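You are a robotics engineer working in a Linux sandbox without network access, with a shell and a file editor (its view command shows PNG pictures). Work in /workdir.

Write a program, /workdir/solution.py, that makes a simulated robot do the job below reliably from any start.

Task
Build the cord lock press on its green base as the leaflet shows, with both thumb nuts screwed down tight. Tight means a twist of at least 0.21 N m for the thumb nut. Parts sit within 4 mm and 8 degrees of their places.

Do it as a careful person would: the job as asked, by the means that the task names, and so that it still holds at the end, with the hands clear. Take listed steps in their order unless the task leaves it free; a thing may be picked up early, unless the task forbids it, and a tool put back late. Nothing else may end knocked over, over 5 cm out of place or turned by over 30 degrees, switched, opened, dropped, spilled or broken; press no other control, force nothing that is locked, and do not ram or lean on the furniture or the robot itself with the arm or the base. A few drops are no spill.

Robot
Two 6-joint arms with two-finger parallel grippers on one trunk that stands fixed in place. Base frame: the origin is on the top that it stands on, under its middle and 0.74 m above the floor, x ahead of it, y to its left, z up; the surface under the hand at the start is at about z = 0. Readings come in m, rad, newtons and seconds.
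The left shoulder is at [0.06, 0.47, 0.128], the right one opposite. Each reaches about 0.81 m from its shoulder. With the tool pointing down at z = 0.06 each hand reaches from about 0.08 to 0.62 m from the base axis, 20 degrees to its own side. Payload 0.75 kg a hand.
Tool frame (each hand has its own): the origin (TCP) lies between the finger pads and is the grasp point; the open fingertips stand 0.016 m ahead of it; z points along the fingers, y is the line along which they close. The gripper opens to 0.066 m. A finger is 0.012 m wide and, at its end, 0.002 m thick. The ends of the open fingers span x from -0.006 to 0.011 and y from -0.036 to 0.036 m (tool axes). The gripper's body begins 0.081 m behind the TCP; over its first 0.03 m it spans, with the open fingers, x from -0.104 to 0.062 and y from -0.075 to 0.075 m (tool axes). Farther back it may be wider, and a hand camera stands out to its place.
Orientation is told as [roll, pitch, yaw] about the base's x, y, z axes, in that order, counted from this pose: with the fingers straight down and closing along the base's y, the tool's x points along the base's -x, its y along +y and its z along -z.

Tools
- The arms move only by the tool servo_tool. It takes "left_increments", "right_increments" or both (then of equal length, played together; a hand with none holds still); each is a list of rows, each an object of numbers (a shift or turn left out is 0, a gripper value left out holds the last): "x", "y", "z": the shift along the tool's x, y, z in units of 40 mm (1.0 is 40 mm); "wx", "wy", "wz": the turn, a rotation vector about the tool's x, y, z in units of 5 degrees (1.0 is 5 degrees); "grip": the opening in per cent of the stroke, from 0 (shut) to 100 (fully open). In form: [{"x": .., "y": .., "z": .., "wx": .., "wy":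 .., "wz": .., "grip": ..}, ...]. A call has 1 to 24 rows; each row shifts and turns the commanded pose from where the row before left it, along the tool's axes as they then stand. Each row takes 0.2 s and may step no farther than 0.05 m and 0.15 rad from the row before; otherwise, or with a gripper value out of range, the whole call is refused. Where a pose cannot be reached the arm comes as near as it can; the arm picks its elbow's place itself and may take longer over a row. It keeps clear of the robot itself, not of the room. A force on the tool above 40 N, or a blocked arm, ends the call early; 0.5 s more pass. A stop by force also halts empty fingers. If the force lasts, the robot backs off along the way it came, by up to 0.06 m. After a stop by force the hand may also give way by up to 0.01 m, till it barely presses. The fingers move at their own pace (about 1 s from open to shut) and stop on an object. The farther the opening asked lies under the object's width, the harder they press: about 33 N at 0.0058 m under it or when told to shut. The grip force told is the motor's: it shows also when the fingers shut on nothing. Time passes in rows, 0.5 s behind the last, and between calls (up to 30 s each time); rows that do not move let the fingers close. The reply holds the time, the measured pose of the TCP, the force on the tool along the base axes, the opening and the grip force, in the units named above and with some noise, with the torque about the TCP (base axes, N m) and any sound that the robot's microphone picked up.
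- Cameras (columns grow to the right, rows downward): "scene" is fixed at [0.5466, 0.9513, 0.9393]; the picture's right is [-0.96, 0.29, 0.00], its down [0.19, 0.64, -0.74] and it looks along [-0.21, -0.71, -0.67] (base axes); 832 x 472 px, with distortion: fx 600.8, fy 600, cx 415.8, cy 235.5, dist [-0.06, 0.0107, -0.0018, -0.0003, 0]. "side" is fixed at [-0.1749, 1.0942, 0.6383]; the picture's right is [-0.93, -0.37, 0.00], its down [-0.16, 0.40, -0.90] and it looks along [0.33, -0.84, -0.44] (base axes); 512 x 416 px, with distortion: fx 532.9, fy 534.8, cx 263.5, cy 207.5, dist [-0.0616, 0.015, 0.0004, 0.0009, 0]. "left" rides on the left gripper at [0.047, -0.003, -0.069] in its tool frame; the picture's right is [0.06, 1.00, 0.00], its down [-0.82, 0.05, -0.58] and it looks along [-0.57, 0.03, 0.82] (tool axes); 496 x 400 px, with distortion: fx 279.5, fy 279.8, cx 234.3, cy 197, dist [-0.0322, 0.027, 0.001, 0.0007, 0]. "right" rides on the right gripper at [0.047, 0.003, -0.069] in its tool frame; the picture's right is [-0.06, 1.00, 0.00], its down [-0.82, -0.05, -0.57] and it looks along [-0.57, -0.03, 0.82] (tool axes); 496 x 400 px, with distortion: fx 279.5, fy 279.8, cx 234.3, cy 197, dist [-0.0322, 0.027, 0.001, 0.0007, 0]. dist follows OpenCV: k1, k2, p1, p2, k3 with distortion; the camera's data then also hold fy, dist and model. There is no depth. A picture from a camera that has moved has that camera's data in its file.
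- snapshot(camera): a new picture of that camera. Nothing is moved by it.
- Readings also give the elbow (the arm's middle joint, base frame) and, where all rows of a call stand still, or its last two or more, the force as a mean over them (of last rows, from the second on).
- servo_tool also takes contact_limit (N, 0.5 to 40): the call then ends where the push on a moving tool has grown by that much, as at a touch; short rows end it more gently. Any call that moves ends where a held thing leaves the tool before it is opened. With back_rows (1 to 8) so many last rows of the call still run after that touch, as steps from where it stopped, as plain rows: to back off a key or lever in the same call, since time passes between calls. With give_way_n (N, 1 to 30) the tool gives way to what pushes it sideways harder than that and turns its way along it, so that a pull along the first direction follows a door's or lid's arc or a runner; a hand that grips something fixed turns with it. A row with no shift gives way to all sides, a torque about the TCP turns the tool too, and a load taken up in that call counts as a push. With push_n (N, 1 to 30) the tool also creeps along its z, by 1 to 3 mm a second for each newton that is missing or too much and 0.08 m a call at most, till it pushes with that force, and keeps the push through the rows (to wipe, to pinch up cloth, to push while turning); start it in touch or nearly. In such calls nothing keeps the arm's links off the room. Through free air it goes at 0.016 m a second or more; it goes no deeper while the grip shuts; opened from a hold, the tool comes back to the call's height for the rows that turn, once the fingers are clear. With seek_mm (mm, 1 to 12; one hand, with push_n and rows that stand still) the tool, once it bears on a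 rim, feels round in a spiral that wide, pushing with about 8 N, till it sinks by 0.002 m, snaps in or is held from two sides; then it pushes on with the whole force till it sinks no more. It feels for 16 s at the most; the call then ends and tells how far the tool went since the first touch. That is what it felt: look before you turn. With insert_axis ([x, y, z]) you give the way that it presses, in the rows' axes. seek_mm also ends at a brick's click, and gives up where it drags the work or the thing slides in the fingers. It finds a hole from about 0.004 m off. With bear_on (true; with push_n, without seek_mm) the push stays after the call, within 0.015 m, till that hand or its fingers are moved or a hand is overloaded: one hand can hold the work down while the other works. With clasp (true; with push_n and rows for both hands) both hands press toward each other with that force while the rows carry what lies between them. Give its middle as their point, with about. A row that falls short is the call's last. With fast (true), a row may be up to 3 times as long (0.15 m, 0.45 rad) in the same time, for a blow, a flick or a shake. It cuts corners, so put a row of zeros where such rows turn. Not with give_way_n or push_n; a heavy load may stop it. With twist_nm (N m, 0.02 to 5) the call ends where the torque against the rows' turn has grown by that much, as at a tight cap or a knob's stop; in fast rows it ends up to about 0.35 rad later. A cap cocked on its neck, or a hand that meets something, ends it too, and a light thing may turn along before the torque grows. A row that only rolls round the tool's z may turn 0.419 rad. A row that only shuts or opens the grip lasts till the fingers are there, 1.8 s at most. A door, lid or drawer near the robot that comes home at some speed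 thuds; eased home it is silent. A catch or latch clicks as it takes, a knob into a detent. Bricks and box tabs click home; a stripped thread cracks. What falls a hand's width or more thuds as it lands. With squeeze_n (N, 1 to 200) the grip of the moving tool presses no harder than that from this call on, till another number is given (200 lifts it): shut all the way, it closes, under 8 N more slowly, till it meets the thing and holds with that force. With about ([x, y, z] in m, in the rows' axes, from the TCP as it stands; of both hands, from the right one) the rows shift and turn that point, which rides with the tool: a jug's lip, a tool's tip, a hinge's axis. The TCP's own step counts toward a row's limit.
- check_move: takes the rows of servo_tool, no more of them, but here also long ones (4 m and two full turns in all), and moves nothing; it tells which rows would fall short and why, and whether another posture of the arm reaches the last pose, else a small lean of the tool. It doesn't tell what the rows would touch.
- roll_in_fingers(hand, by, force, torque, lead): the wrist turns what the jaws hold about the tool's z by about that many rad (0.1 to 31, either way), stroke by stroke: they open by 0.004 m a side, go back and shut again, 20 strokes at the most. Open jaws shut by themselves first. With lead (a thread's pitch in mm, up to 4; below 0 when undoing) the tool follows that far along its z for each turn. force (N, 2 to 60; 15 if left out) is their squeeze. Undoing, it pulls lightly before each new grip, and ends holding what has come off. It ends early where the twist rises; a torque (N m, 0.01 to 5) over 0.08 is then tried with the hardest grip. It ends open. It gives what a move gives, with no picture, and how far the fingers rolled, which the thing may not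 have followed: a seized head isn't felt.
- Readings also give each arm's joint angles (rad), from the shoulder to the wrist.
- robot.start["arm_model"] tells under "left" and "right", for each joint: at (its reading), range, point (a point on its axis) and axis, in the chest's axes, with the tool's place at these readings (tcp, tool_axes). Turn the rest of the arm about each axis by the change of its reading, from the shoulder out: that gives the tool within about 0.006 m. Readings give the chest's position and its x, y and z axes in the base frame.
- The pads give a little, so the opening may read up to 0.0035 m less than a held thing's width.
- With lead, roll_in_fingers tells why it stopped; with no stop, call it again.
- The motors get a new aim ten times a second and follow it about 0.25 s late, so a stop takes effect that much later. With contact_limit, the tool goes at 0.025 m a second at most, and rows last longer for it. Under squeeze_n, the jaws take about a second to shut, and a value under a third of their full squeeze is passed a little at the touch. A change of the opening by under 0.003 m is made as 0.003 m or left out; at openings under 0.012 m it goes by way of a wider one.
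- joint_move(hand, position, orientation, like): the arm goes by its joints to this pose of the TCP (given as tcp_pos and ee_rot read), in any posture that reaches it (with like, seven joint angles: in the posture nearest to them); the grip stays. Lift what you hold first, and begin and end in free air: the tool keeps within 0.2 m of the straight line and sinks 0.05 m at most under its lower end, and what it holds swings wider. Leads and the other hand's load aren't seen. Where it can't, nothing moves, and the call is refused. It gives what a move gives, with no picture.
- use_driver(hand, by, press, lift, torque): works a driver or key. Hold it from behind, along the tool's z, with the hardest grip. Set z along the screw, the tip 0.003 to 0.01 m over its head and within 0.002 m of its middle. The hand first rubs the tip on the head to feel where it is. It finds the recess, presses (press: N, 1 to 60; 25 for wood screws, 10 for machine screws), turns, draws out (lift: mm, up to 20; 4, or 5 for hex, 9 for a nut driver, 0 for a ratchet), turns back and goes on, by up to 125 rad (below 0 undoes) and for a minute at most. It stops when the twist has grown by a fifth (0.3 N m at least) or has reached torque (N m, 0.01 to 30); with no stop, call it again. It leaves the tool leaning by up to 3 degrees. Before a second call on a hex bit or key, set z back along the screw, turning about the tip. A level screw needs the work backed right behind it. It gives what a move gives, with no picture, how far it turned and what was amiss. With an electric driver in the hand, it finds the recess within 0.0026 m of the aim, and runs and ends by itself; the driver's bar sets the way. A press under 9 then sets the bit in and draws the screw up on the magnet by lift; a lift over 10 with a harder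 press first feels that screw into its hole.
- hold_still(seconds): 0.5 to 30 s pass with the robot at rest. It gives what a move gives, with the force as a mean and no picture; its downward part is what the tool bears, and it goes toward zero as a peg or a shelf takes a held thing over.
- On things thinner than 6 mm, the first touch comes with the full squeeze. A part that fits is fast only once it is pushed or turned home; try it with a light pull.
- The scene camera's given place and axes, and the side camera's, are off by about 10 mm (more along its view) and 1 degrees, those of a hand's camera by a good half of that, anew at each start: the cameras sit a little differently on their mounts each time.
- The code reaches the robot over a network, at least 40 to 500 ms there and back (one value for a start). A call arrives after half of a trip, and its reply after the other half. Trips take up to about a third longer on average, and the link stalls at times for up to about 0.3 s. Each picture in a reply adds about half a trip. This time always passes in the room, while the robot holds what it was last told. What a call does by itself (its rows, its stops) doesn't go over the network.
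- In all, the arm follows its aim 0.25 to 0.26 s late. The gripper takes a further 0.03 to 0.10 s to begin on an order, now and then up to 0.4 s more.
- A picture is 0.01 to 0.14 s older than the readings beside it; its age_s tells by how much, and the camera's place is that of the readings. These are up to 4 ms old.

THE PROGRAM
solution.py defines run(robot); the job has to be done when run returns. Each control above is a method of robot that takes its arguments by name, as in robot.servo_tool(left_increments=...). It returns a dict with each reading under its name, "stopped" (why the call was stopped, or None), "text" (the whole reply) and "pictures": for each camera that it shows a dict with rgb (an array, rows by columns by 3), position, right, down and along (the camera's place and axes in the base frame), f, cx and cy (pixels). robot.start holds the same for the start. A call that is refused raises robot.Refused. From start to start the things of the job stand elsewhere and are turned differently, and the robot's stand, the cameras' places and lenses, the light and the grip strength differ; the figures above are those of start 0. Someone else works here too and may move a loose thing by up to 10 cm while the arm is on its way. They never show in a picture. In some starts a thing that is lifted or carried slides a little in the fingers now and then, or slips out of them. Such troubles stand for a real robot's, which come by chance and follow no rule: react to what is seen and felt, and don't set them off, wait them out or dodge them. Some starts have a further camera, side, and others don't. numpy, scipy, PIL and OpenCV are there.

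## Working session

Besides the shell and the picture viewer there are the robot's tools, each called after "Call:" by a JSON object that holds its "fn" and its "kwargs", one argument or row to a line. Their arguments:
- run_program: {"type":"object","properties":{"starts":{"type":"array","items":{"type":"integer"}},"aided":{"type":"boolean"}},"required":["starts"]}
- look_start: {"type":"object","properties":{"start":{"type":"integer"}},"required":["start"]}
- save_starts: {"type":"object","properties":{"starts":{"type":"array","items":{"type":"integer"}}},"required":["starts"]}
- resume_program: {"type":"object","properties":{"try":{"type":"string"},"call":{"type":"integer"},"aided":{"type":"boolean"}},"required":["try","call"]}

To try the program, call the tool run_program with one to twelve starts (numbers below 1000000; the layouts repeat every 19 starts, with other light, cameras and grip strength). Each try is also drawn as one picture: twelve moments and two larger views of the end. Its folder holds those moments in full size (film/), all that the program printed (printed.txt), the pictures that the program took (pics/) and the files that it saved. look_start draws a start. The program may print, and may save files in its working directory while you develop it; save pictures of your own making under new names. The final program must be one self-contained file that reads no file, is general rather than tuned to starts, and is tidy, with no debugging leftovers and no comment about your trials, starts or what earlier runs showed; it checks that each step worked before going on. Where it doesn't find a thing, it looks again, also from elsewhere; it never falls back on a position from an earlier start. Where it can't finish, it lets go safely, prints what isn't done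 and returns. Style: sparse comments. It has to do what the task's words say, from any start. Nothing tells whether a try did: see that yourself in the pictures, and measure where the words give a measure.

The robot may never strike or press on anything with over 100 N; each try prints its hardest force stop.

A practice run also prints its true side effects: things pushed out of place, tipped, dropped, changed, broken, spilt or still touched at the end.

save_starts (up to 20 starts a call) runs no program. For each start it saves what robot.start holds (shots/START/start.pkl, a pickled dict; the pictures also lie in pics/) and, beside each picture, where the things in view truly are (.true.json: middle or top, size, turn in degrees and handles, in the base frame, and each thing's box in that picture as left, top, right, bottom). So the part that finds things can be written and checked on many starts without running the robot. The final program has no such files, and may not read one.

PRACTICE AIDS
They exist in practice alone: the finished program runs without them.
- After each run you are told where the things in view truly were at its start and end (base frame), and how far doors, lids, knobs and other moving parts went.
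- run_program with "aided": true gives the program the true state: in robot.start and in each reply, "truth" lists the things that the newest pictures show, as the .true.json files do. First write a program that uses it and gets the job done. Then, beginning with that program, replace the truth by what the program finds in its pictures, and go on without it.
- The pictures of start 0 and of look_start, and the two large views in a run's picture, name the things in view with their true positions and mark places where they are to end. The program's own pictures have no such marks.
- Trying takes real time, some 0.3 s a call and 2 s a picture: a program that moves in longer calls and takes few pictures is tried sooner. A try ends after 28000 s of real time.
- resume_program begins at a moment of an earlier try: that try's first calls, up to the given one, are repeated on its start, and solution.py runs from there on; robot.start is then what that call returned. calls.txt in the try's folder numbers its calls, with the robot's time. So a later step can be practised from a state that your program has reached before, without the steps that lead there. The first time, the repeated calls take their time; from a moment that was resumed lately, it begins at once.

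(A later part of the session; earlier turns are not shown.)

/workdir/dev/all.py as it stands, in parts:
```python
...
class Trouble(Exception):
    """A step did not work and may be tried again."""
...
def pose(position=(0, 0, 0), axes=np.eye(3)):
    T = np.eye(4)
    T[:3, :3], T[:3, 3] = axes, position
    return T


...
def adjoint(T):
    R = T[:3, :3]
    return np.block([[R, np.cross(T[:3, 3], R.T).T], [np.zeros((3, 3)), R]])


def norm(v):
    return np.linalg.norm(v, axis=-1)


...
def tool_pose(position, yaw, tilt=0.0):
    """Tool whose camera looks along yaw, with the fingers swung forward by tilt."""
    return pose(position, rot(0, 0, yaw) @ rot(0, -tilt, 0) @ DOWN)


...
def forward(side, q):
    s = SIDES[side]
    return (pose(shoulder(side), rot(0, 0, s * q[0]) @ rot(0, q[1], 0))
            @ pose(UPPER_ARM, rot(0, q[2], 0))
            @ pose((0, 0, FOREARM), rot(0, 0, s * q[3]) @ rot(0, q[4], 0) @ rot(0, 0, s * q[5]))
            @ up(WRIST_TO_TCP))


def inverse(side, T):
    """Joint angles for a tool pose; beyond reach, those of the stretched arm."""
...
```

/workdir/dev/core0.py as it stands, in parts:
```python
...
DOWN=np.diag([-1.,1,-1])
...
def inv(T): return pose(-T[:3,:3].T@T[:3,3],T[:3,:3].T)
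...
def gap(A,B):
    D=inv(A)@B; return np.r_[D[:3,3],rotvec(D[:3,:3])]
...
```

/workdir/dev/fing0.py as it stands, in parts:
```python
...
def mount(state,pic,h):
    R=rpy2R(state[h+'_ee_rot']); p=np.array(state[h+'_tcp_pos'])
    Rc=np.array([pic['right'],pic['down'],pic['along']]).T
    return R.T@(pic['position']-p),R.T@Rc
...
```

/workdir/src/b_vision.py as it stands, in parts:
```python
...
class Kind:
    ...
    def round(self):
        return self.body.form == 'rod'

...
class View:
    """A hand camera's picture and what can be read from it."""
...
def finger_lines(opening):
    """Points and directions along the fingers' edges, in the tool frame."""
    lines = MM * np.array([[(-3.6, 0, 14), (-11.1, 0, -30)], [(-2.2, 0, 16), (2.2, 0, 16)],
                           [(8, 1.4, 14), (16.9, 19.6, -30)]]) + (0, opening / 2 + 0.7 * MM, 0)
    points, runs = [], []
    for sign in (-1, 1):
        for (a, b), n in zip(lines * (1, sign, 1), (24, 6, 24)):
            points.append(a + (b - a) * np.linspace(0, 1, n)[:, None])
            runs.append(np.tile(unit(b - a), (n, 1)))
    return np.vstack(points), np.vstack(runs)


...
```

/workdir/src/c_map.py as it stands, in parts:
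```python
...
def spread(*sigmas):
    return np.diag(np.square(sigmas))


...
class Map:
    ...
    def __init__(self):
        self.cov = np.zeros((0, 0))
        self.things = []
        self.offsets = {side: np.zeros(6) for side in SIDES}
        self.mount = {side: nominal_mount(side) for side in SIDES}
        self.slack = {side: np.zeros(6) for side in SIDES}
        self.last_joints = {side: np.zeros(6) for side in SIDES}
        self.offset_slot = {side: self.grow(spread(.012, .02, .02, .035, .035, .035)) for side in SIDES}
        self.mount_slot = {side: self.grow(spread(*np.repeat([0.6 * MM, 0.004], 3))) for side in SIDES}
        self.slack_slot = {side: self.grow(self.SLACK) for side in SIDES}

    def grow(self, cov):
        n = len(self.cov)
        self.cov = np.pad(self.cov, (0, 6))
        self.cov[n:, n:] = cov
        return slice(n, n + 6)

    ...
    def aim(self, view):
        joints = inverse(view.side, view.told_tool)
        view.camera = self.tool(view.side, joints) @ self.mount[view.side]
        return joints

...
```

View /workdir/dev/v.png

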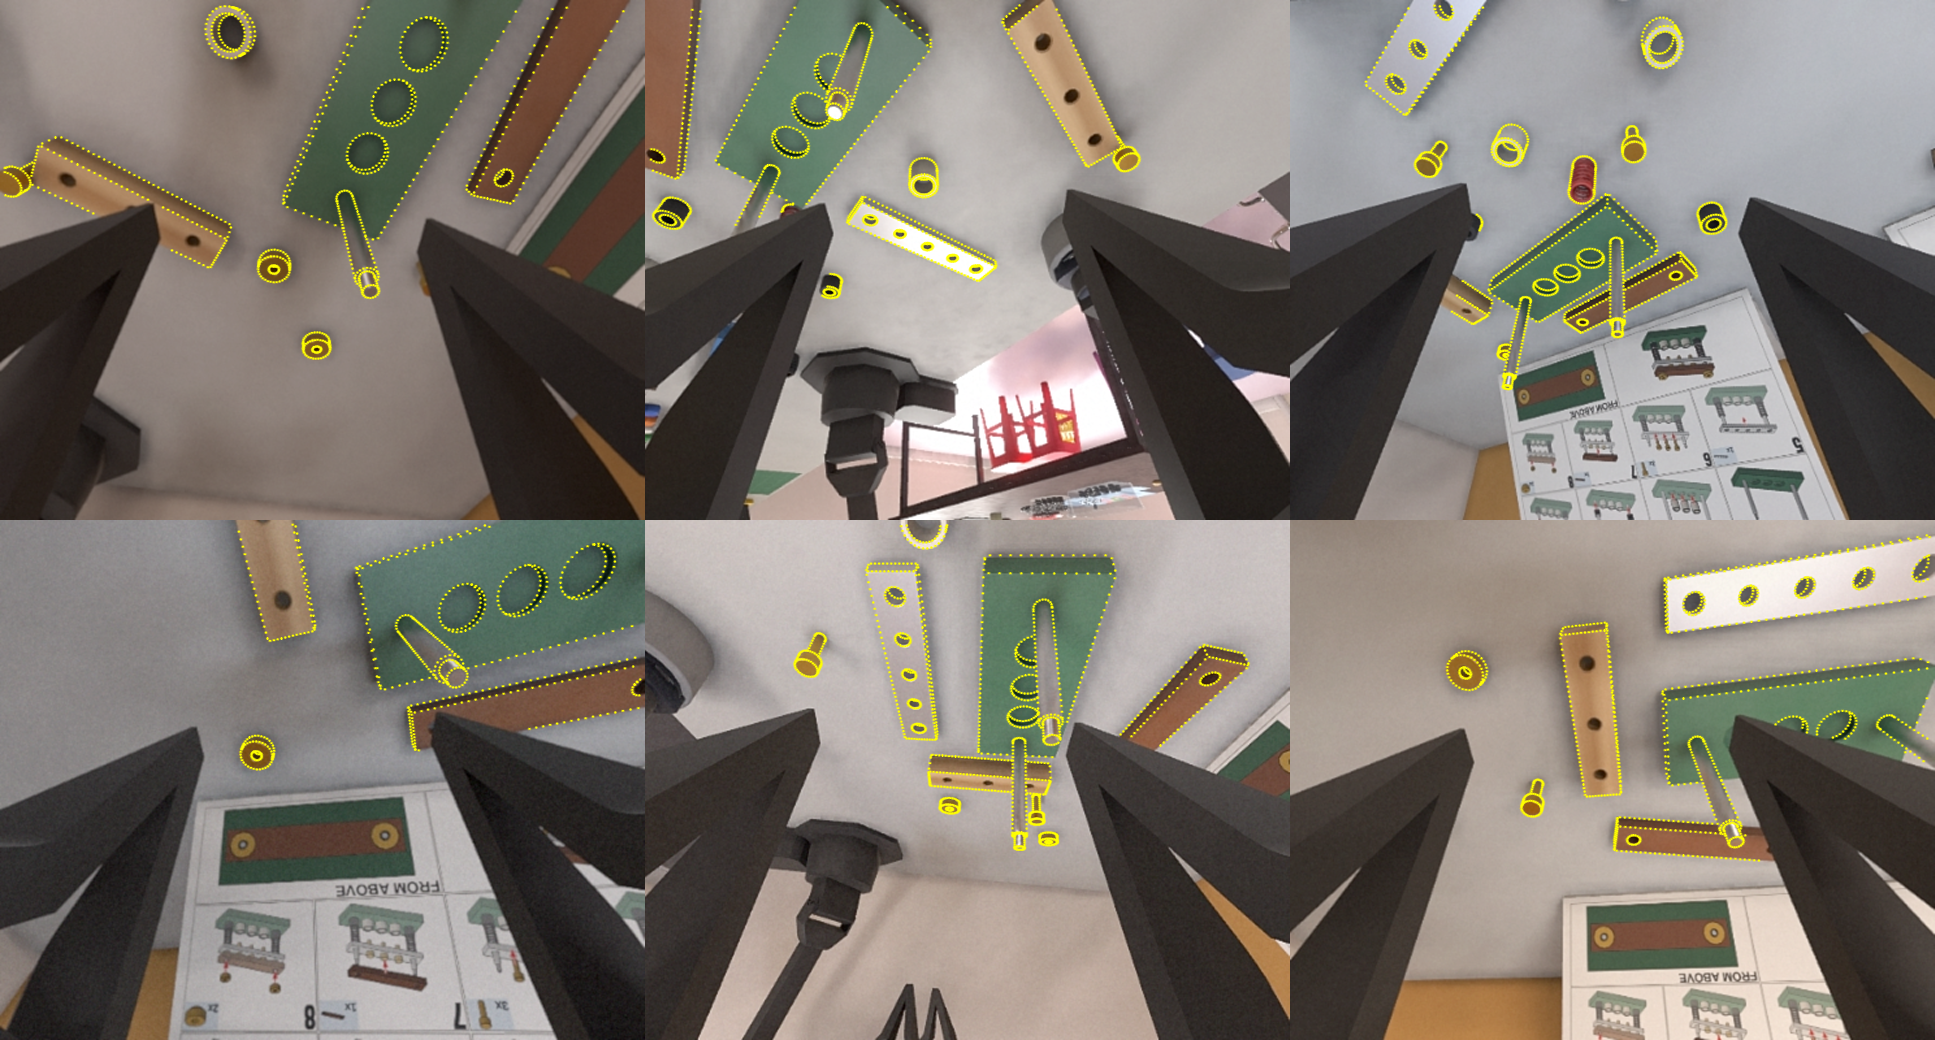

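```bash
cd /workdir/src && python - <<'EOF'
import re
s=open('b_vision.py').read()
s=s.replace("""[[(-3.6, 0, 14), (-11.1, 0, -30)], [(-2.2, 0, 16), (2.2, 0, 16)],
                           [(8, 1.4, 14), (16.9, 19.6, -30)]])""","""[[(-3.2, 0, 14.5), (-10.6, 0, -29.5)], [(-1.8, 0, 16.5), (2.6, 0, 16.5)],
                           [(8.3, 1.4, 14.5), (17.4, 19.6, -29.5)]])""")
open('b_vision.py','w').write(s)
s=open('c_map.py').read()
s=s.replace("""        self.mount_slot = {side: self.grow(spread(*np.repeat([0.6 * MM, 0.004], 3))) for side in SIDES}
""","""        at_tips = adjoint(inv(self.mount['left']) @ up(10 * MM))
        mount_cov = at_tips @ spread(0.3 * MM, 0.3 * MM, 0.6 * MM, .007, .005, .005) @ at_tips.T
        self.mount_slot = {side: self.grow(mount_cov) for side in SIDES}
""")
open('c_map.py','w').write(s)
EOF
cat > e_arm.py <<'EOF'
# ---------------------------------------------------------------- moving an arm

SAG = np.array([0, 0.016, 0.010, 0, 0, 0])
FRICTION = np.array([5, 11, 10, 3, 4, 5]) * 1e-3
FULL_OPENING = 0.066


class Link:
    """The robot, with its latest readings."""

    def __init__(self, robot):
        self.robot, self.state = robot, robot.start

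    def call(self, control, **arguments):
        reply = getattr(self.robot, control)(**arguments)
        if 'clock' in reply:
            self.state = reply
        return reply


class Arm:
    """Moves in joint readings; command is where the motors aim."""

    def __init__(self, link, side):
        self.link, self.side = link, side
        self.command = self.joints - SAG

    def read(self, name):
        return self.link.state[f'{self.side}_{name}']

    @property
    def joints(self):
        axes = Rotation.from_euler('xyz', self.read('ee_rot')).as_matrix() @ DOWN
        return inverse(self.side, pose(self.read('tcp_pos'), axes))

    @property
    def opening(self):
        return self.read('width')

    def picture(self):
        reply = self.link.call('snapshot', camera=self.side)
        return View(self.side, reply['pictures'][self.side], self.opening)

    def play(self, commands, opening=None, **options):
        """One row for each command."""
        for start in range(0, len(commands), 24):
            rows = []
            for q in commands[start:start + 24]:
                d = gap(forward(self.side, self.command), forward(self.side, q))
                values = np.r_[d[:3] / 0.04, d[3:] / (5 * DEG)].tolist()
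                rows.append(dict(zip(('x', 'y', 'z', 'wx', 'wy', 'wz'), values)))
                self.command = q
            if opening is not None:
                rows[0]['grip'] = float(np.clip(100 * opening / FULL_OPENING, 0, 100))
            reply = self.link.call('servo_tool', **{f'{self.side}_increments': rows}, **options)
            if reply['stopped']:
                self.command = self.joints - SAG
                raise Trouble(f"the {self.side} arm stopped: {reply['stopped']}")

    def eased(self, path, pace=1.0):
        """Commands along a path of joint readings that start and end gently."""
        corners = np.array([self.command] + [q - SAG for q in path])
        dense = np.vstack([np.linspace(a, b, 8, endpoint=False) for a, b in zip(corners, corners[1:])]
                          + [corners[-1]])
        poses = [forward(self.side, q) for q in dense]
        gaps = np.array([gap(a, b) for a, b in zip(poses, poses[1:])])
        way = np.r_[0, np.cumsum(np.maximum(norm(gaps[:, :3]) / 0.04, norm(gaps[:, 3:]) / 0.13) + 1e-6)]
        rows = int(way[-1] / pace) + 3
        speeds = np.minimum(np.minimum(np.arange(rows) + 1, rows - np.arange(rows)), 3)
        marks = np.cumsum(speeds) / speeds.sum() * way[-1]
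        return list(np.stack([np.interp(marks, way, c) for c in dense.T], 1))

    def move(self, path, opening=None, pace=1.0):
        self.play(self.eased(path, pace), opening)

    def shaken(self, command):
        """A dying shake about a command, which leaves the joints in the middle of their friction."""
        swings = np.linspace(2, 0.25, 8) * (-1) ** np.arange(8)
        return [command + a * FRICTION * (1, 1, -1, 1, 1, 1) for a in swings] + [command]

    def grip(self, opening):
        self.play([self.command], opening)


EOF
cat > /workdir/dev/build.sh <<'EOF'
#!/bin/sh
# build.sh [extra files]: solution.py = program sections + extras
cd /workdir; cat src/[a-x]_*.py "$@" > solution.py; python -m py_compile solution.py
EOF
chmod +x /workdir/dev/build.sh
cat > /workdir/dev/rec.py <<'EOF'
class Tap:
    def __init__(s,robot):
        s.robot=robot; s.start=robot.start; s.Refused=robot.Refused; s.shots=[]; s.state=robot.start; s.n=0; s.log=[]
        s.truth=robot.start.get('truth')
    def __getattr__(s,name):
        def f(**kw):
            r=getattr(s.robot,name)(**kw); s.n+=1
            if r.get('truth'): s.truth=r['truth']
            if 'clock' in r: s.state=r
            s.log.append((name,kw,{k:v for k,v in r.items() if k not in('pictures',)}))
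            if name=='snapshot':
                c=kw['camera']; s.shots.append(dict(cam=c,n=s.n,pic=r['pictures'][c],width=s.state.get(c+'_width'),truth=r.get('truth')))
            return r
        return f
    def save(s): pickle.dump(dict(shots=s.shots,start=s.start,log=s.log),open('rec.pkl','wb'))
EOF
cat > /workdir/dev/x1.py <<'EOF'
SURVEY=[(0.30,0.16,0.28,0,0),(0.37,0.10,0.24,-20,5),(0.36,0.22,0.26,-70,-5),(0.25,0.13,0.25,-95,0),(0.22,0.12,0.25,-140,-10),(0.17,0.16,0.27,-25,-10),(0.20,0.31,0.28,-75,-10),(0.22,0.34,0.27,20,-10),(0.37,0.33,0.26,5,0),(0.33,0.44,0.27,-55,0)]
def run(robot):
    tap=Tap(robot); link=Link(tap); arms={s:Arm(link,s) for s in SIDES}
    park=lambda s:inverse(s,tool_pose((.27,-.45*SIDES[s],.27),0,0))
    arms['right'].move([park('right')])
    for side,s in SIDES.items():
        a=arms[side]
        for i,(x,y,z,yaw,t) in enumerate(SURVEY):
            a.move([inverse(side,tool_pose((x,-s*y,z),-s*yaw*DEG,t*DEG))],opening=.03 if i==3 else .066); a.picture()
        a.move([park(side)])
    tap.save()
    if robot.start['right_tcp_pos'][2]*1e4%4>1: return
    a=arms['right']; side='right'
    for tilt,x,y in((.3,.33,0.),(0,.3,-.1)):
      T=tool_pose((x,y,.28 if tilt else .24),1.2,tilt); q0=inverse(side,T)
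      for mode in('plain','ff','dith.8','dith1.2'):
        a.move([q0]); 
        for i in range(2):
            a.play(a.shaken(a.command+(q0-a.joints)*(i>0)))
        out=[(forward(side,a.joints)[:3,3]-T[:3,3])*1e3]; bias=a.command-q0; z=0
        for dz in(6,6,10,20,30):
            n=8; qs=[inverse(side,up(-(z+dz*(i+1)/n)*MM)@T) for i in range(n)]; dq=qs[-1]-inverse(side,up(-z*MM)@T); z+=dz
            if mode=='plain': c=[q+bias for q in qs]
            elif mode=='ff': c=[q+bias+FRICTION*np.tanh(dq/.0015) for q in qs]
            else:
                A=float(mode[4:]); c=[q+bias+FRICTION*(1,1,-1,1,1,1)*A*(-1)**i for i,q in enumerate(qs+[qs[-1]]*4)]+[qs[-1]+bias]
            a.play(c); out.append((forward(side,a.joints)[:3,3]-T[:3,3])*1e3+(0,0,z))
        print(tilt,mode,' '.join(str(np.round(o,1)) for o in out))
EOF
cd /workdir; dev/build.sh src/y_tools.py dev/rec.py dev/x1.py
```

```text
(no output)
```

Call:
{"fn": "run_program", "kwargs": {
  "starts": [0,1,2,3,4,5,6,7,8,9],
  "aided": true
}}

```text
start 0: the program ran to its end; ended at 60 s after 43 calls; force stops 0; side effects: none; picture: runs/006_start0/film.png
truly, at the start (base frame, m): press base middle [0.314, 0.015, 0.067], turned 82.0 degrees; press nest middle [0.289, 0.317, 0.013], turned 5.0 degrees; brass punch middle [0.397, -0.107, 0.019], turned -34.0 degrees; press nest middle [0.205, 0.026, 0.013], turned 68.0 degrees; brass punch middle [0.078, -0.098, 0.019], turned 150.0 degrees; press nest middle [0.407, 0.315, 0.013], turned -178.0 degrees; brass punch middle [0.522, -0.236, 0.019], turned -180.0 degrees; stop collar middle [0.392, 0.201, 0.01], turned 31.0 degrees; return spring middle [0.291, 0.146, 0.023], turned -51.0 degrees; stop collar middle [0.215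, 0.231, 0.01], turned 116.0 degrees; return spring middle [0.322, 0.23, 0.023], turned 3.0 degrees; punch plate middle [0.151, 0.105, 0.006], turned 179.0 degrees; palm bar middle [0.414, 0.059, 0.007], turned -87.0 degrees; thumb nut middle [0.269, -0.138, 0.007], turned -151.0 degrees; thumb nut middle [0.332, -0.223, 0.007], turned -16.0 degrees; punch holder middle [0.154, -0.107, 0.012], turned -17.0 degrees
truly, at the end (base frame, m): press base middle [0.314, 0.015, 0.067], turned 82.0 degrees; press nest middle [0.289, 0.317, 0.013], turned 5.0 degrees; brass punch middle [0.397, -0.107, 0.019], turned -34.0 degrees; press nest middle [0.205, 0.026, 0.013], turned 68.0 degrees; brass punch middle [0.078, -0.098, 0.019], turned 150.0 degrees; press nest middle [0.407, 0.315, 0.013], turned -178.0 degrees; brass punch middle [0.522, -0.236, 0.019], turned -180.0 degrees; stop collar middle [0.392, 0.201, 0.01], turned 31.0 degrees; return spring middle [0.291, 0.146, 0.023], turned -51.0 degrees; stop collar middle [0.215, 0.231, 0.01], turned 116.0 degrees; return spring middle [0.322, 0.23, 0.023], turned 3.0 degrees; punch plate middle [0.151, 0.105, 0.006], turned 179.0 degrees; palm bar middle [0.414, 0.059, 0.007], turned -87.0 degrees; thumb nut middle [0.269, -0.138, 0.007], turned -151.0 degrees; thumb nut middle [0.332, -0.223, 0.007], turned -16.0 degrees; large housing middle [0.195, 0.455, 0.018], turned -106.0 degrees

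start 1: the program ran to its end; ended at 256 s after 107 calls; force stops 0; side effects: none; picture: runs/006_start1/film.png
truly, at the start (base frame, m): press base middle [0.331, -0.028, 0.067], turned -98.0 degrees; press nest middle [0.219, 0.263, 0.013], turned 17.0 degrees; brass punch middle [0.457, -0.217, 0.019], turned -144.0 degrees; press nest middle [0.41, 0.232, 0.013], turned 16.0 degrees; brass punch middle [0.397, -0.327, 0.019], turned 95.0 degrees; press nest middle [0.426, 0.33, 0.013], turned -10.0 degrees; brass punch middle [0.188, 0.1, 0.019], turned -157.0 degrees; stop collar middle [0.095, 0.11, 0.01], turned -167.0 degrees; return spring middle [0.383, 0.144, 0.023], turned -113.0 degrees; stop collar middle [0.311, 0.121, 0.01], turned -175.0 degrees; return spring middle [0.164, 0.032, 0.023], turned 121.0 degrees; punch plate middle [0.234, 0.002, 0.006], turned -89.0 degrees; palm bar middle [0.447, -0.035, 0.007], turned -91.0 degrees; thumb nut middle [0.404, -0.228, 0.007], turned 99.0 degrees; thumb nut middle [0.302, -0.257, 0.007], turned -100.0 degrees; punch holder middle [0.31, -0.17, 0.012], turned 0.0 degrees
truly, at the end (base frame, m): press base middle [0.331, -0.028, 0.067], turned -98.0 degrees; press nest middle [0.219, 0.263, 0.013], turned 17.0 degrees; brass punch middle [0.457, -0.217, 0.019], turned -144.0 degrees; press nest middle [0.41, 0.232, 0.013], turned 16.0 degrees; brass punch middle [0.397, -0.327, 0.019], turned 95.0 degrees; press nest middle [0.426, 0.33, 0.013], turned -10.0 degrees; brass punch middle [0.188, 0.1, 0.019], turned -157.0 degrees; stop collar middle [0.095, 0.11, 0.01], turned -167.0 degrees; return spring middle [0.383, 0.144, 0.023], turned -113.0 degrees; stop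 collar middle [0.311, 0.121, 0.01], turned -175.0 degrees; return spring middle [0.164, 0.032, 0.023], turned 121.0 degrees; punch plate middle [0.234, 0.002, 0.006], turned -89.0 degrees; palm bar middle [0.447, -0.035, 0.007], turned -91.0 degrees; thumb nut middle [0.404, -0.228, 0.007], turned 99.0 degrees; thumb nut middle [0.302, -0.257, 0.007], turned -100.0 degrees; punch holder middle [0.31, -0.17, 0.012], turned 0.0 degrees
0.3 plain [-0.   1.  -0.5] [ 1.1  3.2 -4. ] [ 0.8  2.2 -4.3] [ 1.3  2.7 -5.5] [ 1.   2.2 -5.3] [ 1.5  2.4 -5.3]
0.3 ff [-0.9 -1.2 -0.5] [-0.9 -0.6  0.4] [-0.7 -0.6  0.5] [-1.  -0.7  0.7] [-0.5 -0.6  0.7] [-0.3 -0.6  0.2]
0.3 dith.8 [ 0.5 -0.2 -0.3] [ 0.3 -0.9 -1.3] [ 0.7 -0.3 -1.2] [ 0.8 -0.  -1.8] [ 0.3 -0.9 -1.4] [ 0.5 -0.1 -1.2]
0.3 dith1.2 [-0.3  1.3 -3.9] [ 0.3  0.7 -6.2] [ 0.3  0.2 -7.2] [ 0.6  0.4 -6.7] [ 1.2  0.9 -5.9] [ 0.6 -0.4 -5.1]
0 plain [ 1.4 -0.8 -0.8] [ 1.9 -0.   1.6] [2.  0.2 1.5] [2.2 0.5 0.8] [2.7 0.7 1.3] [2.9 0.7 4. ]
0 ff [ 0.2  1.3 -0.4] [ 0.1  0.9 -2.2] [ 0.4  1.3 -2.4] [ 0.1  0.8 -3. ] [ 0.4  0.8 -2.9] [ 0.7  1.3 -2.8]
0 dith.8 [-0.6 -0.2  0.4] [ 0.2  1.2 -0.7] [-0.1  0.6 -0.9] [ 0.5  1.  -0.7] [ 0.5  0.5 -1.4] [ 0.1 -0.2  2.6]
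0 dith1.2 [-1.3 -0.2 -1.4] [ 0.4  1.3 -1.8] [ 0.4  0.7 -2.9] [ 0.4  0.2 -2.9] [ 0.1 -0.8 -3.5] [0.7 0.3 1.8]

start 2: the program ran to its end; ended at 254 s after 107 calls; force stops 0; side effects: none; picture: runs/006_start2/film.png
truly, at the start (base frame, m): press base middle [0.322, -0.037, 0.067], turned -106.0 degrees; press nest middle [0.418, 0.097, 0.013], turned -100.0 degrees; brass punch middle [0.295, -0.28, 0.019], turned 64.0 degrees; press nest middle [0.211, -0.16, 0.013], turned 42.0 degrees; brass punch middle [0.223, -0.054, 0.019], turned -127.0 degrees; press nest middle [0.147, 0.022, 0.013], turned -82.0 degrees; brass punch middle [0.435, -0.064, 0.019], turned 133.0 degrees; stop collar middle [0.502, 0.169, 0.01], turned 81.0 degrees; return spring middle [0.356, 0.115, 0.023], turned 163.0 degrees; stop collar middle [0.167, -0.027, 0.01], turned 8.0 degrees; return spring middle [0.249, 0.159, 0.023], turned -66.0 degrees; punch plate middle [0.135, -0.226, 0.006], turned 105.0 degrees; palm bar middle [0.5, -0.049, 0.007], turned -92.0 degrees; thumb nut middle [0.344, -0.375, 0.007], turned -33.0 degrees; thumb nut middle [0.441, -0.242, 0.007], turned -89.0 degrees; large housing middle [0.27, 0.285, 0.018], turned -82.0 degrees
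truly, at the end (base frame, m): press base middle [0.322, -0.037, 0.067], turned -106.0 degrees; press nest middle [0.418, 0.097, 0.013], turned -100.0 degrees; brass punch middle [0.295, -0.28, 0.019], turned 64.0 degrees; press nest middle [0.211, -0.16, 0.013], turned 42.0 degrees; brass punch middle [0.223, -0.054, 0.019], turned -127.0 degrees; press nest middle [0.147, 0.022, 0.013], turned -82.0 degrees; brass punch middle [0.435, -0.064, 0.019], turned 133.0 degrees; stop collar middle [0.502, 0.169, 0.01], turned 81.0 degrees; return spring middle [0.356, 0.115, 0.023], turned 163.0 degrees; stop collar middle [0.167, -0.027, 0.01], turned 8.0 degrees; return spring middle [0.249, 0.159, 0.023], turned -66.0 degrees; punch plate middle [0.135, -0.226, 0.006], turned 105.0 degrees; palm bar middle [0.5, -0.049, 0.007], turned -92.0 degrees; thumb nut middle [0.344, -0.375, 0.007], turned -33.0 degrees; thumb nut middle [0.441, -0.242, 0.007], turned -89.0 degrees; punch holder middle [0.31, -0.22, 0.012], turned 0.0 degrees
0.3 plain [0.7 0.6 1.4] [ 1.3  1.8 -3. ] [ 1.5  1.9 -2.3] [ 0.9  1.5 -3. ] [ 0.9  1.5 -3.3] [ 1.3  2.  -2.8]
0.3 ff [ 0.5  0.4 -2.1] [ 0.8  0.9 -2.5] [ 1.   1.5 -1.2] [ 0.9  1.3 -1.7] [ 0.8  1.2 -2.6] [ 0.9  0.9 -2.6]
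0.3 dith.8 [ 0.9  0.8 -5.4] [ 1.2  1.7 -5.6] [ 1.4  1.4 -5.5] [ 1.1  1.4 -6.4] [ 1.3  1.6 -6.9] [ 0.3  0.7 -6.2]
0.3 dith1.2 [ 1.4 -1.8  1. ] [ 1.7 -0.8 -0. ] [ 1.9 -0.5 -0.3] [ 1.3 -1.2  1.1] [ 1.8 -1.   0.8] [1.6 0.3 0.7]
0 plain [ 0.2 -2.   0.1] [1.  0.1 0.9] [1.4 0.8 0.3] [1.7 0.7 0.3] [ 1.5  1.1 -0.2] [1.3 0.8 2.1]
0 ff [ 2.7  0.4 -1.9] [ 1.9 -1.1 -0.8] [ 2.1 -0.3 -1.6] [ 1.5 -0.8 -1.2] [ 1.4 -0.9 -1.9] [ 1.  -0.5 -1.6]
0 dith.8 [ 1.8 -0.1 -2.4] [ 2.4  1.5 -0.6] [ 2.4  2.1 -3.4] [ 2.5  1.5 -2.3] [ 2.5  1.9 -2.8] [ 2.3  1.7 -0.2]
0 dith1.2 [ 2.1  0.2 -2.4] [ 1.1 -0.5 -2.2] [ 1.  -1.1 -2.2] [ 2.  -0.6 -1.6] [ 1.9 -0.4 -1.1] [ 1.5 -0.9  0.5]

start 3: the program ran to its end; ended at 64 s after 43 calls; force stops 0; side effects: none; picture: runs/006_start3/film.png
truly, at the start (base frame, m): press base middle [0.334, -0.073, 0.067], turned -86.0 degrees; press nest middle [0.205, 0.131, 0.013], turned 6.0 degrees; brass punch middle [0.185, -0.275, 0.019], turned -168.0 degrees; press nest middle [0.192, -0.012, 0.013], turned 122.0 degrees; brass punch middle [0.156, -0.069, 0.019], turned 160.0 degrees; press nest middle [0.156, 0.134, 0.013], turned 14.0 degrees; brass punch middle [0.251, 0.075, 0.019], turned -144.0 degrees; stop collar middle [0.371, 0.088, 0.01], turned 114.0 degrees; return spring middle [0.456, 0.127, 0.023], turned 88.0 degrees; stop collar middle [0.227, -0.118, 0.01], turned -1.0 degrees; return spring middle [0.252, 0.02, 0.023], turned -38.0 degrees; punch plate middle [0.096, 0.026, 0.006], turned 94.0 degrees; palm bar middle [0.42, -0.053, 0.007], turned -88.0 degrees; thumb nut middle [0.419, -0.273, 0.007], turned -157.0 degrees; thumb nut middle [0.197, -0.164, 0.007], turned -110.0 degrees; punch holder middle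 [0.26, -0.22, 0.012], turned 0.0 degrees
truly, at the end (base frame, m): press base middle [0.334, -0.073, 0.067], turned -86.0 degrees; press nest middle [0.205, 0.131, 0.013], turned 6.0 degrees; brass punch middle [0.185, -0.275, 0.019], turned -168.0 degrees; press nest middle [0.192, -0.012, 0.013], turned 122.0 degrees; brass punch middle [0.156, -0.069, 0.019], turned 160.0 degrees; press nest middle [0.156, 0.134, 0.013], turned 14.0 degrees; brass punch middle [0.251, 0.075, 0.019], turned -144.0 degrees; stop collar middle [0.371, 0.088, 0.01], turned 114.0 degrees; return spring middle [0.456, 0.127, 0.023], turned 88.0 degrees; stop collar middle [0.227, -0.118, 0.01], turned -1.0 degrees; return spring middle [0.252, 0.02, 0.023], turned -38.0 degrees; punch plate middle [0.096, 0.026, 0.006], turned 94.0 degrees; palm bar middle [0.42, -0.053, 0.007], turned -88.0 degrees; thumb nut middle [0.419, -0.273, 0.007], turned -157.0 degrees; thumb nut middle [0.197, -0.164, 0.007], turned -110.0 degrees; large spring middle [0.38, 0.429, 0.021], turned -90.0 degrees

start 4: the program ran to its end; ended at 229 s after 107 calls; force stops 0; side effects: none; picture: runs/006_start4/film.png
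truly, at the start (base frame, m): press base middle [0.14, -0.04, 0.067], turned -93.0 degrees; press nest middle [0.383, -0.096, 0.013], turned 90.0 degrees; brass punch middle [0.222, -0.296, 0.019], turned -95.0 degrees; press nest middle [0.163, 0.224, 0.013], turned -156.0 degrees; brass punch middle [0.289, -0.102, 0.019], turned -29.0 degrees; press nest middle [0.389, -0.043, 0.013], turned 42.0 degrees; brass punch middle [0.459, -0.189, 0.019], turned -12.0 degrees; stop collar middle [0.26, 0.192, 0.01], turned 174.0 degrees; return spring middle [0.469, 0.204, 0.023], turned -154.0 degrees; stop collar middle [0.294, -0.023, 0.01], turned -167.0 degrees; return spring middle [0.429, -0.147, 0.023], turned -173.0 degrees; punch plate middle [0.329, 0.101, 0.006], turned -81.0 degrees; palm bar middle [0.483, 0.079, 0.007], turned -87.0 degrees; thumb nut middle [0.456, -0.082, 0.007], turned 115.0 degrees; thumb nut middle [0.341, -0.247, 0.007], turned 94.0 degrees; punch holder middle [0.31, -0.17, 0.012], turned 0.0 degrees
truly, at the end (base frame, m): press base middle [0.14, -0.04, 0.067], turned -93.0 degrees; press nest middle [0.383, -0.096, 0.013], turned 90.0 degrees; brass punch middle [0.222, -0.296, 0.019], turned -95.0 degrees; press nest middle [0.163, 0.224, 0.013], turned -156.0 degrees; brass punch middle [0.289, -0.102, 0.019], turned -29.0 degrees; press nest middle [0.389, -0.043, 0.013], turned 42.0 degrees; brass punch middle [0.459, -0.189, 0.019], turned -12.0 degrees; stop collar middle [0.26, 0.192, 0.01], turned 174.0 degrees; return spring middle [0.469, 0.204, 0.023], turned -154.0 degrees; stop collar middle [0.294, -0.023, 0.01], turned -167.0 degrees; return spring middle [0.429, -0.147, 0.023], turned -173.0 degrees;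 punch plate middle [0.329, 0.101, 0.006], turned -81.0 degrees; palm bar middle [0.483, 0.079, 0.007], turned -87.0 degrees; thumb nut middle [0.456, -0.082, 0.007], turned 115.0 degrees; thumb nut middle [0.341, -0.247, 0.007], turned 94.0 degrees; punch holder middle [0.31, -0.17, 0.012], turned 0.0 degrees
0.3 plain [-1.6 -0.1 -4.2] [-0.5  2.  -5.5] [-0.6  1.6 -5.7] [-0.2  2.1 -6.2] [-0.8  1.2 -5. ] [-0.4  1.6 -5.5]
0.3 ff [-1.  -0.   1.7] [-0.6 -0.6 -0.7] [-0.9 -0.7  0.8] [-0.1 -0.  -1.3] [-0.8 -0.9 -1. ] [-0.7 -0.9  0.1]
0.3 dith.8 [-0.  -1.   3.2] [ 0.4 -3.   1.3] [ 1.7 -2.1  0.6] [ 0.9 -1.9 -0.5] [ 0.5 -2.1  0.3] [ 0.7 -1.3  1.1]
0.3 dith1.2 [-0.8  2.3 -0.8] [-1.7  0.1 -1.1] [-1.3 -1.7  1.4] [-0.3  0.9 -3. ] [-0.7  1.6 -0.3] [-0.9  0.3 -1.9]
0 plain [-0.7 -1.  -1.2] [0.1 0.8 0.9] [0.3 0.7 0.2] [ 0.3  0.9 -0.3] [0.5 1.1 0.7] [0.4 1.6 3.2]
0 ff [ 0.   0.1 -1.2] [-0.1 -0.1 -1.2] [-0.3 -0.6 -0.1] [-0.1  0.5  0.9] [-0.1  0.9  0.4] [-0.9  0.5  0.5]
0 dith.8 [-0.9 -0.7  0.3] [0.5 0.9 2.5] [0.8 1.  0.2] [1.1 2.  0.1] [ 0.8  1.8 -1. ] [0.4 2.2 3.1]
0 dith1.2 [1.  1.4 0.5] [2.4 1.4 1.3] [ 2.4 -0.7  0.4] [ 2.7  0.3 -0.3] [4.  1.6 2.2] [2.8 0.4 2.7]

start 5: the program ran to its end; ended at 65 s after 43 calls; force stops 0; side effects: none; picture: runs/006_start5/film.png
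truly, at the start (base frame, m): press base middle [0.243, -0.006, 0.067], turned 176.0 degrees; press nest middle [0.11, 0.118, 0.013], turned 148.0 degrees; brass punch middle [0.399, -0.284, 0.019], turned -111.0 degrees; press nest middle [0.462, 0.203, 0.013], turned 146.0 degrees; brass punch middle [0.297, -0.09, 0.019], turned -167.0 degrees; press nest middle [0.321, 0.136, 0.013], turned -77.0 degrees; brass punch middle [0.427, 0.001, 0.019], turned 0.0 degrees; stop collar middle [0.38, 0.055, 0.01], turned -54.0 degrees; return spring middle [0.272, 0.095, 0.023], turned 122.0 degrees; stop collar middle [0.459, 0.11, 0.01], turned 47.0 degrees; return spring middle [0.327, 0.229, 0.023], turned 24.0 degrees; punch plate middle [0.174, -0.188, 0.006], turned 81.0 degrees; palm bar middle [0.498, -0.179, 0.007], turned -98.0 degrees; thumb nut middle [0.304, -0.25, 0.007], turned 9.0 degrees; thumb nut middle [0.222, -0.315, 0.007], turned -22.0 degrees; punch holder middle [0.31, -0.17, 0.012], turned 0.0 degrees
truly, at the end (base frame, m): press base middle [0.243, -0.006, 0.067], turned 176.0 degrees; press nest middle [0.11, 0.118, 0.013], turned 148.0 degrees; brass punch middle [0.399, -0.284, 0.019], turned -111.0 degrees; press nest middle [0.462, 0.203, 0.013], turned 146.0 degrees; brass punch middle [0.297, -0.09, 0.019], turned -167.0 degrees; press nest middle [0.321, 0.136, 0.013], turned -77.0 degrees; brass punch middle [0.427, 0.001, 0.019], turned 0.0 degrees; stop collar middle [0.38, 0.055, 0.01], turned -54.0 degrees; return spring middle [0.272, 0.095, 0.023], turned 122.0 degrees; stop collar middle [0.459, 0.11, 0.01], turned 47.0 degrees; return spring middle [0.327, 0.229, 0.023], turned 24.0 degrees; punch plate middle [0.174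, -0.188, 0.006], turned 81.0 degrees; palm bar middle [0.498, -0.179, 0.007], turned -98.0 degrees; thumb nut middle [0.304, -0.25, 0.007], turned 9.0 degrees; thumb nut middle [0.222, -0.315, 0.007], turned -22.0 degrees; large housing middle [0.245, 0.405, 0.018], turned -106.0 degrees

start 6: the program ran to its end; ended at 62 s after 43 calls; force stops 0; side effects: none; picture: runs/006_start6/film.png
truly, at the start (base frame, m): press base middle [0.346, -0.038, 0.067], turned -86.0 degrees; press nest middle [0.139, 0.192, 0.013], turned 53.0 degrees; brass punch middle [0.227, -0.128, 0.019], turned -12.0 degrees; press nest middle [0.22, 0.089, 0.013], turned -164.0 degrees; brass punch middle [0.594, -0.249, 0.019], turned 68.0 degrees; press nest middle [0.353, 0.183, 0.013], turned 84.0 degrees; brass punch middle [0.288, -0.239, 0.019], turned -25.0 degrees; stop collar middle [0.437, 0.174, 0.01], turned -47.0 degrees; return spring middle [0.435, 0.014, 0.023], turned -22.0 degrees; stop collar middle [0.373, 0.1, 0.01], turned 145.0 degrees; return spring middle [0.272, 0.266, 0.023], turned 170.0 degrees; punch plate middle [0.189, -0.006, 0.006], turned 15.0 degrees; palm bar middle [0.445, -0.135, 0.007], turned -100.0 degrees; thumb nut middle [0.2, -0.192, 0.007], turned -23.0 degrees; thumb nut middle [0.34, -0.348, 0.007], turned -19.0 degrees; punch holder middle [0.31, -0.17, 0.012], turned 0.0 degrees
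truly, at the end (base frame, m): press base middle [0.346, -0.038, 0.067], turned -86.0 degrees; press nest middle [0.139, 0.192, 0.013], turned 53.0 degrees; brass punch middle [0.227, -0.128, 0.019], turned -12.0 degrees; press nest middle [0.22, 0.089, 0.013], turned -164.0 degrees; brass punch middle [0.594, -0.249, 0.019], turned 68.0 degrees; press nest middle [0.353, 0.183, 0.013], turned 84.0 degrees; brass punch middle [0.288, -0.239, 0.019], turned -25.0 degrees; stop collar middle [0.437, 0.174, 0.01], turned -47.0 degrees; return spring middle [0.435, 0.014, 0.023], turned -22.0 degrees; stop collar middle [0.373, 0.1, 0.01], turned 145.0 degrees; return spring middle [0.272, 0.266, 0.023], turned 170.0 degrees; punch plate middle [0.189, -0.006, 0.006], turned 15.0 degrees; palm bar middle [0.445, -0.135, 0.007], turned -100.0 degrees; thumb nut middle [0.2, -0.192, 0.007], turned -23.0 degrees; thumb nut middle [0.34, -0.348, 0.007], turned -19.0 degrees; large housing middle [0.26, 0.49, 0.018], turned -85.0 degrees

start 7: the program ran to its end; ended at 220 s after 107 calls; force stops 0; side effects: none; picture: runs/006_start7/film.png
truly, at the start (base frame, m): press base middle [0.345, -0.079, 0.067], turned -101.0 degrees; press nest middle [0.39, 0.063, 0.013], turned 29.0 degrees; brass punch middle [0.167, -0.153, 0.019], turned 82.0 degrees; press nest middle [0.492, 0.022, 0.013], turned 170.0 degrees; brass punch middle [0.392, -0.43, 0.019], turned 74.0 degrees; press nest middle [0.212, -0.086, 0.013], turned -28.0 degrees; brass punch middle [0.399, -0.219, 0.019], turned 68.0 degrees; stop collar middle [0.073, -0.04, 0.01], turned -131.0 degrees; return spring middle [0.443, 0.062, 0.023], turned -124.0 degrees; stop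 collar middle [0.475, 0.12, 0.01], turned 121.0 degrees; return spring middle [0.507, -0.214, 0.023], turned -112.0 degrees; punch plate middle [0.246, 0.042, 0.006], turned 89.0 degrees; palm bar middle [0.447, -0.1, 0.007], turned -93.0 degrees; thumb nut middle [0.445, -0.306, 0.007], turned -60.0 degrees; thumb nut middle [0.261, -0.384, 0.007], turned -34.0 degrees; punch holder middle [0.31, -0.27, 0.012], turned 0.0 degrees
truly, at the end (base frame, m): press base middle [0.345, -0.079, 0.067], turned -101.0 degrees; press nest middle [0.39, 0.063, 0.013], turned 29.0 degrees; brass punch middle [0.167, -0.153, 0.019], turned 82.0 degrees; press nest middle [0.492, 0.022, 0.013], turned 170.0 degrees; brass punch middle [0.392, -0.43, 0.019], turned 74.0 degrees; press nest middle [0.212, -0.086, 0.013], turned -28.0 degrees; brass punch middle [0.399, -0.219, 0.019], turned 68.0 degrees; stop collar middle [0.073, -0.04, 0.01], turned -131.0 degrees; return spring middle [0.443, 0.062, 0.023], turned -124.0 degrees; stop collar middle [0.475, 0.12, 0.01], turned 121.0 degrees; return spring middle [0.507, -0.214, 0.023], turned -112.0 degrees; punch plate middle [0.246, 0.042, 0.006], turned 89.0 degrees; palm bar middle [0.447, -0.1, 0.007], turned -93.0 degrees; thumb nut middle [0.445, -0.306, 0.007], turned -60.0 degrees; thumb nut middle [0.261, -0.384, 0.007], turned -34.0 degrees; punch holder middle [0.31, -0.27, 0.012], turned 0.0 degrees
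0.3 plain [ 1.5  1.6 -6.2] [ 2.6  3.7 -6.7] [ 2.3  3.2 -7.1] [ 1.5  2.5 -6.8] [ 1.4  2.3 -7.5] [ 1.5  2.2 -7.1]
0.3 ff [-0.1 -1.9  5.1] [ 1.1 -0.4  4.2] [ 0.1 -0.9  5.5] [ 0.2 -0.4  4.8] [0.8 0.6 5.6] [0.6 0.4 4.7]
0.3 dith.8 [-0.  -0.3  1.1] [ 0.4  1.2 -7.1] [ 1.8  1.  -4.6] [ 2.3  1.7 -6.1] [ 1.2  1.7 -5.9] [ 1.6  0.7 -4.4]
0.3 dith1.2 [ 2.3  3.  -8.8] [ 1.8  2.1 -7.4] [ 1.8  0.6 -3.4] [ 2.   2.3 -9.5] [ 1.6  1.3 -7.3] [ 2.   1.2 -8. ]
0 plain [ 0.7 -1.4 -0.3] [1.8 0.1 2.1] [2.1 0.5 1.3] [2.1 1.1 1.5] [2.4 1.3 0.6] [2.2 0.6 2.5]
0 ff [-0.7 -1.4  1.3] [ 0.3 -0.2  1.6] [ 0.1 -0.4  0.5] [ 0.2 -0.6 -1. ] [-0.  -0.6  1.4] [ 0.8 -0.3  0.4]
0 dith.8 [ 1.2 -1.3 -1.8] [ 1.7 -0.3 -1.2] [ 2.4  0.5 -0.3] [ 1.8  0.3 -2.5] [ 1.5  0.3 -2.6] [2.1 0.9 1.1]
0 dith1.2 [ 0.5 -1.2 -1.2] [ 0.9 -0.9 -1.3] [ 1.1 -1.4 -2.4] [ 0.3 -2.4 -2.1] [ 0.3 -2.5 -1.2] [ 0.2 -1.9  2.3]

start 8: the program ran to its end; ended at 264 s after 107 calls; force stops 0; side effects: none; picture: runs/006_start8/film.png
truly, at the start (base frame, m): press base middle [0.332, -0.018, 0.067], turned -88.0 degrees; press nest middle [0.254, 0.103, 0.013], turned -112.0 degrees; brass punch middle [0.155, 0.005, 0.019], turned 31.0 degrees; press nest middle [0.423, 0.157, 0.013], turned -52.0 degrees; brass punch middle [0.094, -0.149, 0.019], turned 96.0 degrees; press nest middle [0.175, 0.173, 0.013], turned -119.0 degrees; brass punch middle [0.378, -0.233, 0.019], turned -75.0 degrees; stop collar middle [0.381, 0.224, 0.01], turned -142.0 degrees; return spring middle [0.451, 0.252, 0.023], turned -104.0 degrees; stop collar middle [0.267, 0.196, 0.01], turned -6.0 degrees; return spring middle [0.433, 0.31, 0.023], turned 92.0 degrees; punch plate middle [0.23, -0.022, 0.006], turned -88.0 degrees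; palm bar middle [0.459, -0.075, 0.007], turned 80.0 degrees; thumb nut middle [0.262, -0.264, 0.007], turned 137.0 degrees; thumb nut middle [0.42, -0.351, 0.007], turned 115.0 degrees; punch holder middle [0.31, -0.17, 0.012], turned 0.0 degrees
truly, at the end (base frame, m): press base middle [0.332, -0.018, 0.067], turned -88.0 degrees; press nest middle [0.254, 0.103, 0.013], turned -112.0 degrees; brass punch middle [0.155, 0.005, 0.019], turned 31.0 degrees; press nest middle [0.423, 0.157, 0.013], turned -52.0 degrees; brass punch middle [0.094, -0.149, 0.019], turned 96.0 degrees; press nest middle [0.175, 0.173, 0.013], turned -119.0 degrees; brass punch middle [0.378, -0.233, 0.019], turned -75.0 degrees; stop collar middle [0.381, 0.224, 0.01], turned -142.0 degrees; return spring middle [0.451, 0.252, 0.023], turned -104.0 degrees; stop collar middle [0.267, 0.196, 0.01], turned -6.0 degrees; return spring middle [0.433, 0.31, 0.023], turned 92.0 degrees; punch plate middle [0.23, -0.022, 0.006], turned -88.0 degrees; palm bar middle [0.459, -0.075, 0.007], turned 80.0 degrees; thumb nut middle [0.262, -0.264, 0.007], turned 137.0 degrees; thumb nut middle [0.42, -0.351, 0.007], turned 115.0 degrees; punch holder middle [0.31, -0.17, 0.012], turned 0.0 degrees
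0.3 plain [ 0.5  0.5 -3.5] [ 1.3  1.6 -5.1] [ 1.3  1.8 -5. ] [ 1.4  1.8 -4.6] [ 1.6  1.6 -5.4] [ 1.4  0.8 -5.1]
0.3 ff [ 0.9  0.4 -3. ] [ 1.5  1.3 -6.8] [ 2.   2.  -5.4] [ 2.1  1.9 -6.8] [ 1.4  0.5 -6.6] [ 1.5  0.2 -6. ]
0.3 dith.8 [  1.5   1.9 -10.7] [ 2.3  2.5 -8. ] [ 2.4  2.  -9.7] [  2.2   1.5 -10.4] [ 2.6  2.2 -9.4] [ 2.3  0.9 -9.2]
0.3 dith1.2 [ 0.7 -1.5  1. ] [ 2.1  0.  -0.9] [ 1.5 -0.3 -2. ] [ 0.9 -1.4 -1.7] [ 1.9 -0.6 -1.9] [ 1.7 -0.8 -0.8]
0 plain [ 0.6 -1.  -0.3] [1.5 0.1 3.3] [1.4 0.1 2.1] [1.8 0.9 2.3] [1.8 0.5 0.5] [ 1.9 -0.1  2.7]
0 ff [ 0.2 -1.2 -1.9] [ 0.7 -0.9 -3. ] [ 0.6 -1.2 -1.7] [ 0.5 -1.1 -2.4] [ 0.8 -1.3 -3.2] [ 1.2 -2.2 -1.6]
0 dith.8 [ 1.5 -2.4 -1.3] [ 2.1 -1.4 -0.9] [ 2.3 -1.3 -2.5] [ 2.4 -0.9 -2.6] [ 2.4 -1.5 -2.8] [ 3.1 -2.  -1.3]
0 dith1.2 [ 1.9  0.  -0.3] [ 2.3  0.7 -0.2] [2.4 0.5 1.6] [ 1.7 -0.2 -0.6] [2.1 1.  1.4] [2.4 1.1 5.4]

start 9: the program ran to its end; ended at 223 s after 107 calls; force stops 0; side effects: none; picture: runs/006_start9/film.png
truly, at the start (base frame, m): press base middle [0.31, -0.026, 0.067], turned 86.0 degrees; press nest middle [0.442, 0.165, 0.013], turned -94.0 degrees; brass punch middle [0.344, -0.395, 0.019], turned 168.0 degrees; press nest middle [0.416, 0.039, 0.013], turned 65.0 degrees; brass punch middle [0.174, -0.057, 0.019], turned 120.0 degrees; press nest middle [0.358, 0.203, 0.013], turned -61.0 degrees; brass punch middle [0.427, -0.233, 0.019], turned 131.0 degrees; stop collar middle [0.224, -0.08, 0.01], turned -49.0 degrees; return spring middle [0.213, 0.117, 0.023], turned 24.0 degrees; stop collar middle [0.23, -0.152, 0.01], turned -85.0 degrees; return spring middle [0.373, 0.141, 0.023], turned 5.0 degrees; punch plate middle [0.102, 0.018, 0.006], turned 78.0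 degrees; palm bar middle [0.441, -0.113, 0.007], turned -77.0 degrees; thumb nut middle [0.255, -0.331, 0.007], turned -173.0 degrees; thumb nut middle [0.147, -0.17, 0.007], turned 65.0 degrees; punch holder middle [0.26, -0.22, 0.012], turned 0.0 degrees
truly, at the end (base frame, m): press base middle [0.31, -0.026, 0.067], turned 86.0 degrees; press nest middle [0.442, 0.165, 0.013], turned -94.0 degrees; brass punch middle [0.344, -0.395, 0.019], turned 168.0 degrees; press nest middle [0.416, 0.039, 0.013], turned 65.0 degrees; brass punch middle [0.174, -0.057, 0.019], turned 120.0 degrees; press nest middle [0.358, 0.203, 0.013], turned -61.0 degrees; brass punch middle [0.427, -0.233, 0.019], turned 131.0 degrees; stop collar middle [0.224, -0.08, 0.01], turned -49.0 degrees; return spring middle [0.213, 0.117, 0.023], turned 24.0 degrees; stop collar middle [0.23, -0.152, 0.01], turned -85.0 degrees; return spring middle [0.373, 0.141, 0.023], turned 5.0 degrees; punch plate middle [0.102, 0.018, 0.006], turned 78.0 degrees; palm bar middle [0.441, -0.113, 0.007], turned -77.0 degrees; thumb nut middle [0.255, -0.331, 0.007], turned -173.0 degrees; thumb nut middle [0.147, -0.17, 0.007], turned 65.0 degrees; punch holder middle [0.26, -0.22, 0.012], turned 0.0 degrees
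0.3 plain [ 1.9  2.7 -7.7] [ 2.7  4.3 -9.5] [ 2.5  4.1 -9.5] [ 1.9  2.9 -8.8] [ 2.2  3.5 -9.9] [  1.9   3.3 -10.4]
0.3 ff [ 0.5  2.  -6.3] [ 0.5  1.9 -4.2] [ 0.9  1.9 -5.7] [ 0.7  1.3 -5.4] [ 0.8  1.6 -5.3] [ 0.6  0.4 -4.5]
0.3 dith.8 [ 1.2  0.1 -3.4] [ 1.6  0.7 -5.3] [ 1.5  0.2 -5.7] [ 2.1  1.  -4.7] [ 1.7  0.5 -5.1] [ 1.6 -0.1 -5.2]
0.3 dith1.2 [ 3.6 -0.3 -5.9] [ 1.4 -1.3 -3.9] [ 2.6 -0.3 -4.4] [ 2.8 -0.3 -4.4] [ 1.6 -2.4 -4. ] [ 1.8 -0.9 -3.7]
0 plain [ 2.3  0.8 -0.3] [2.6 1.2 0.5] [ 2.6  1.4 -0.5] [ 2.9  1.6 -0.5] [ 2.7  1.5 -0.7] [2.7 1.3 1.7]
0 ff [ 2.  -0.5 -2.9] [ 1.6 -1.1 -1.6] [ 1.  -1.4 -2.5] [ 1.2 -1.1 -1.3] [ 1.3 -1.3 -2. ] [ 1.1 -0.9 -1.7]
0 dith.8 [ 1.9 -0.7 -2.7] [ 2.7  0.5 -2.7] [ 2.4  0.1 -3.2] [ 3.   0.8 -3.3] [ 2.6  0.3 -3.2] [ 2.4 -0.2 -0.8]
0 dith1.2 [ 2.4 -1.  -1.9] [ 2.6 -0.4 -2.3] [ 2.9 -1.2 -1.7] [ 1.7 -0.2 -1.5] [ 1.4 -0.5 -2.3] [1.2 0.2 1.2]
```

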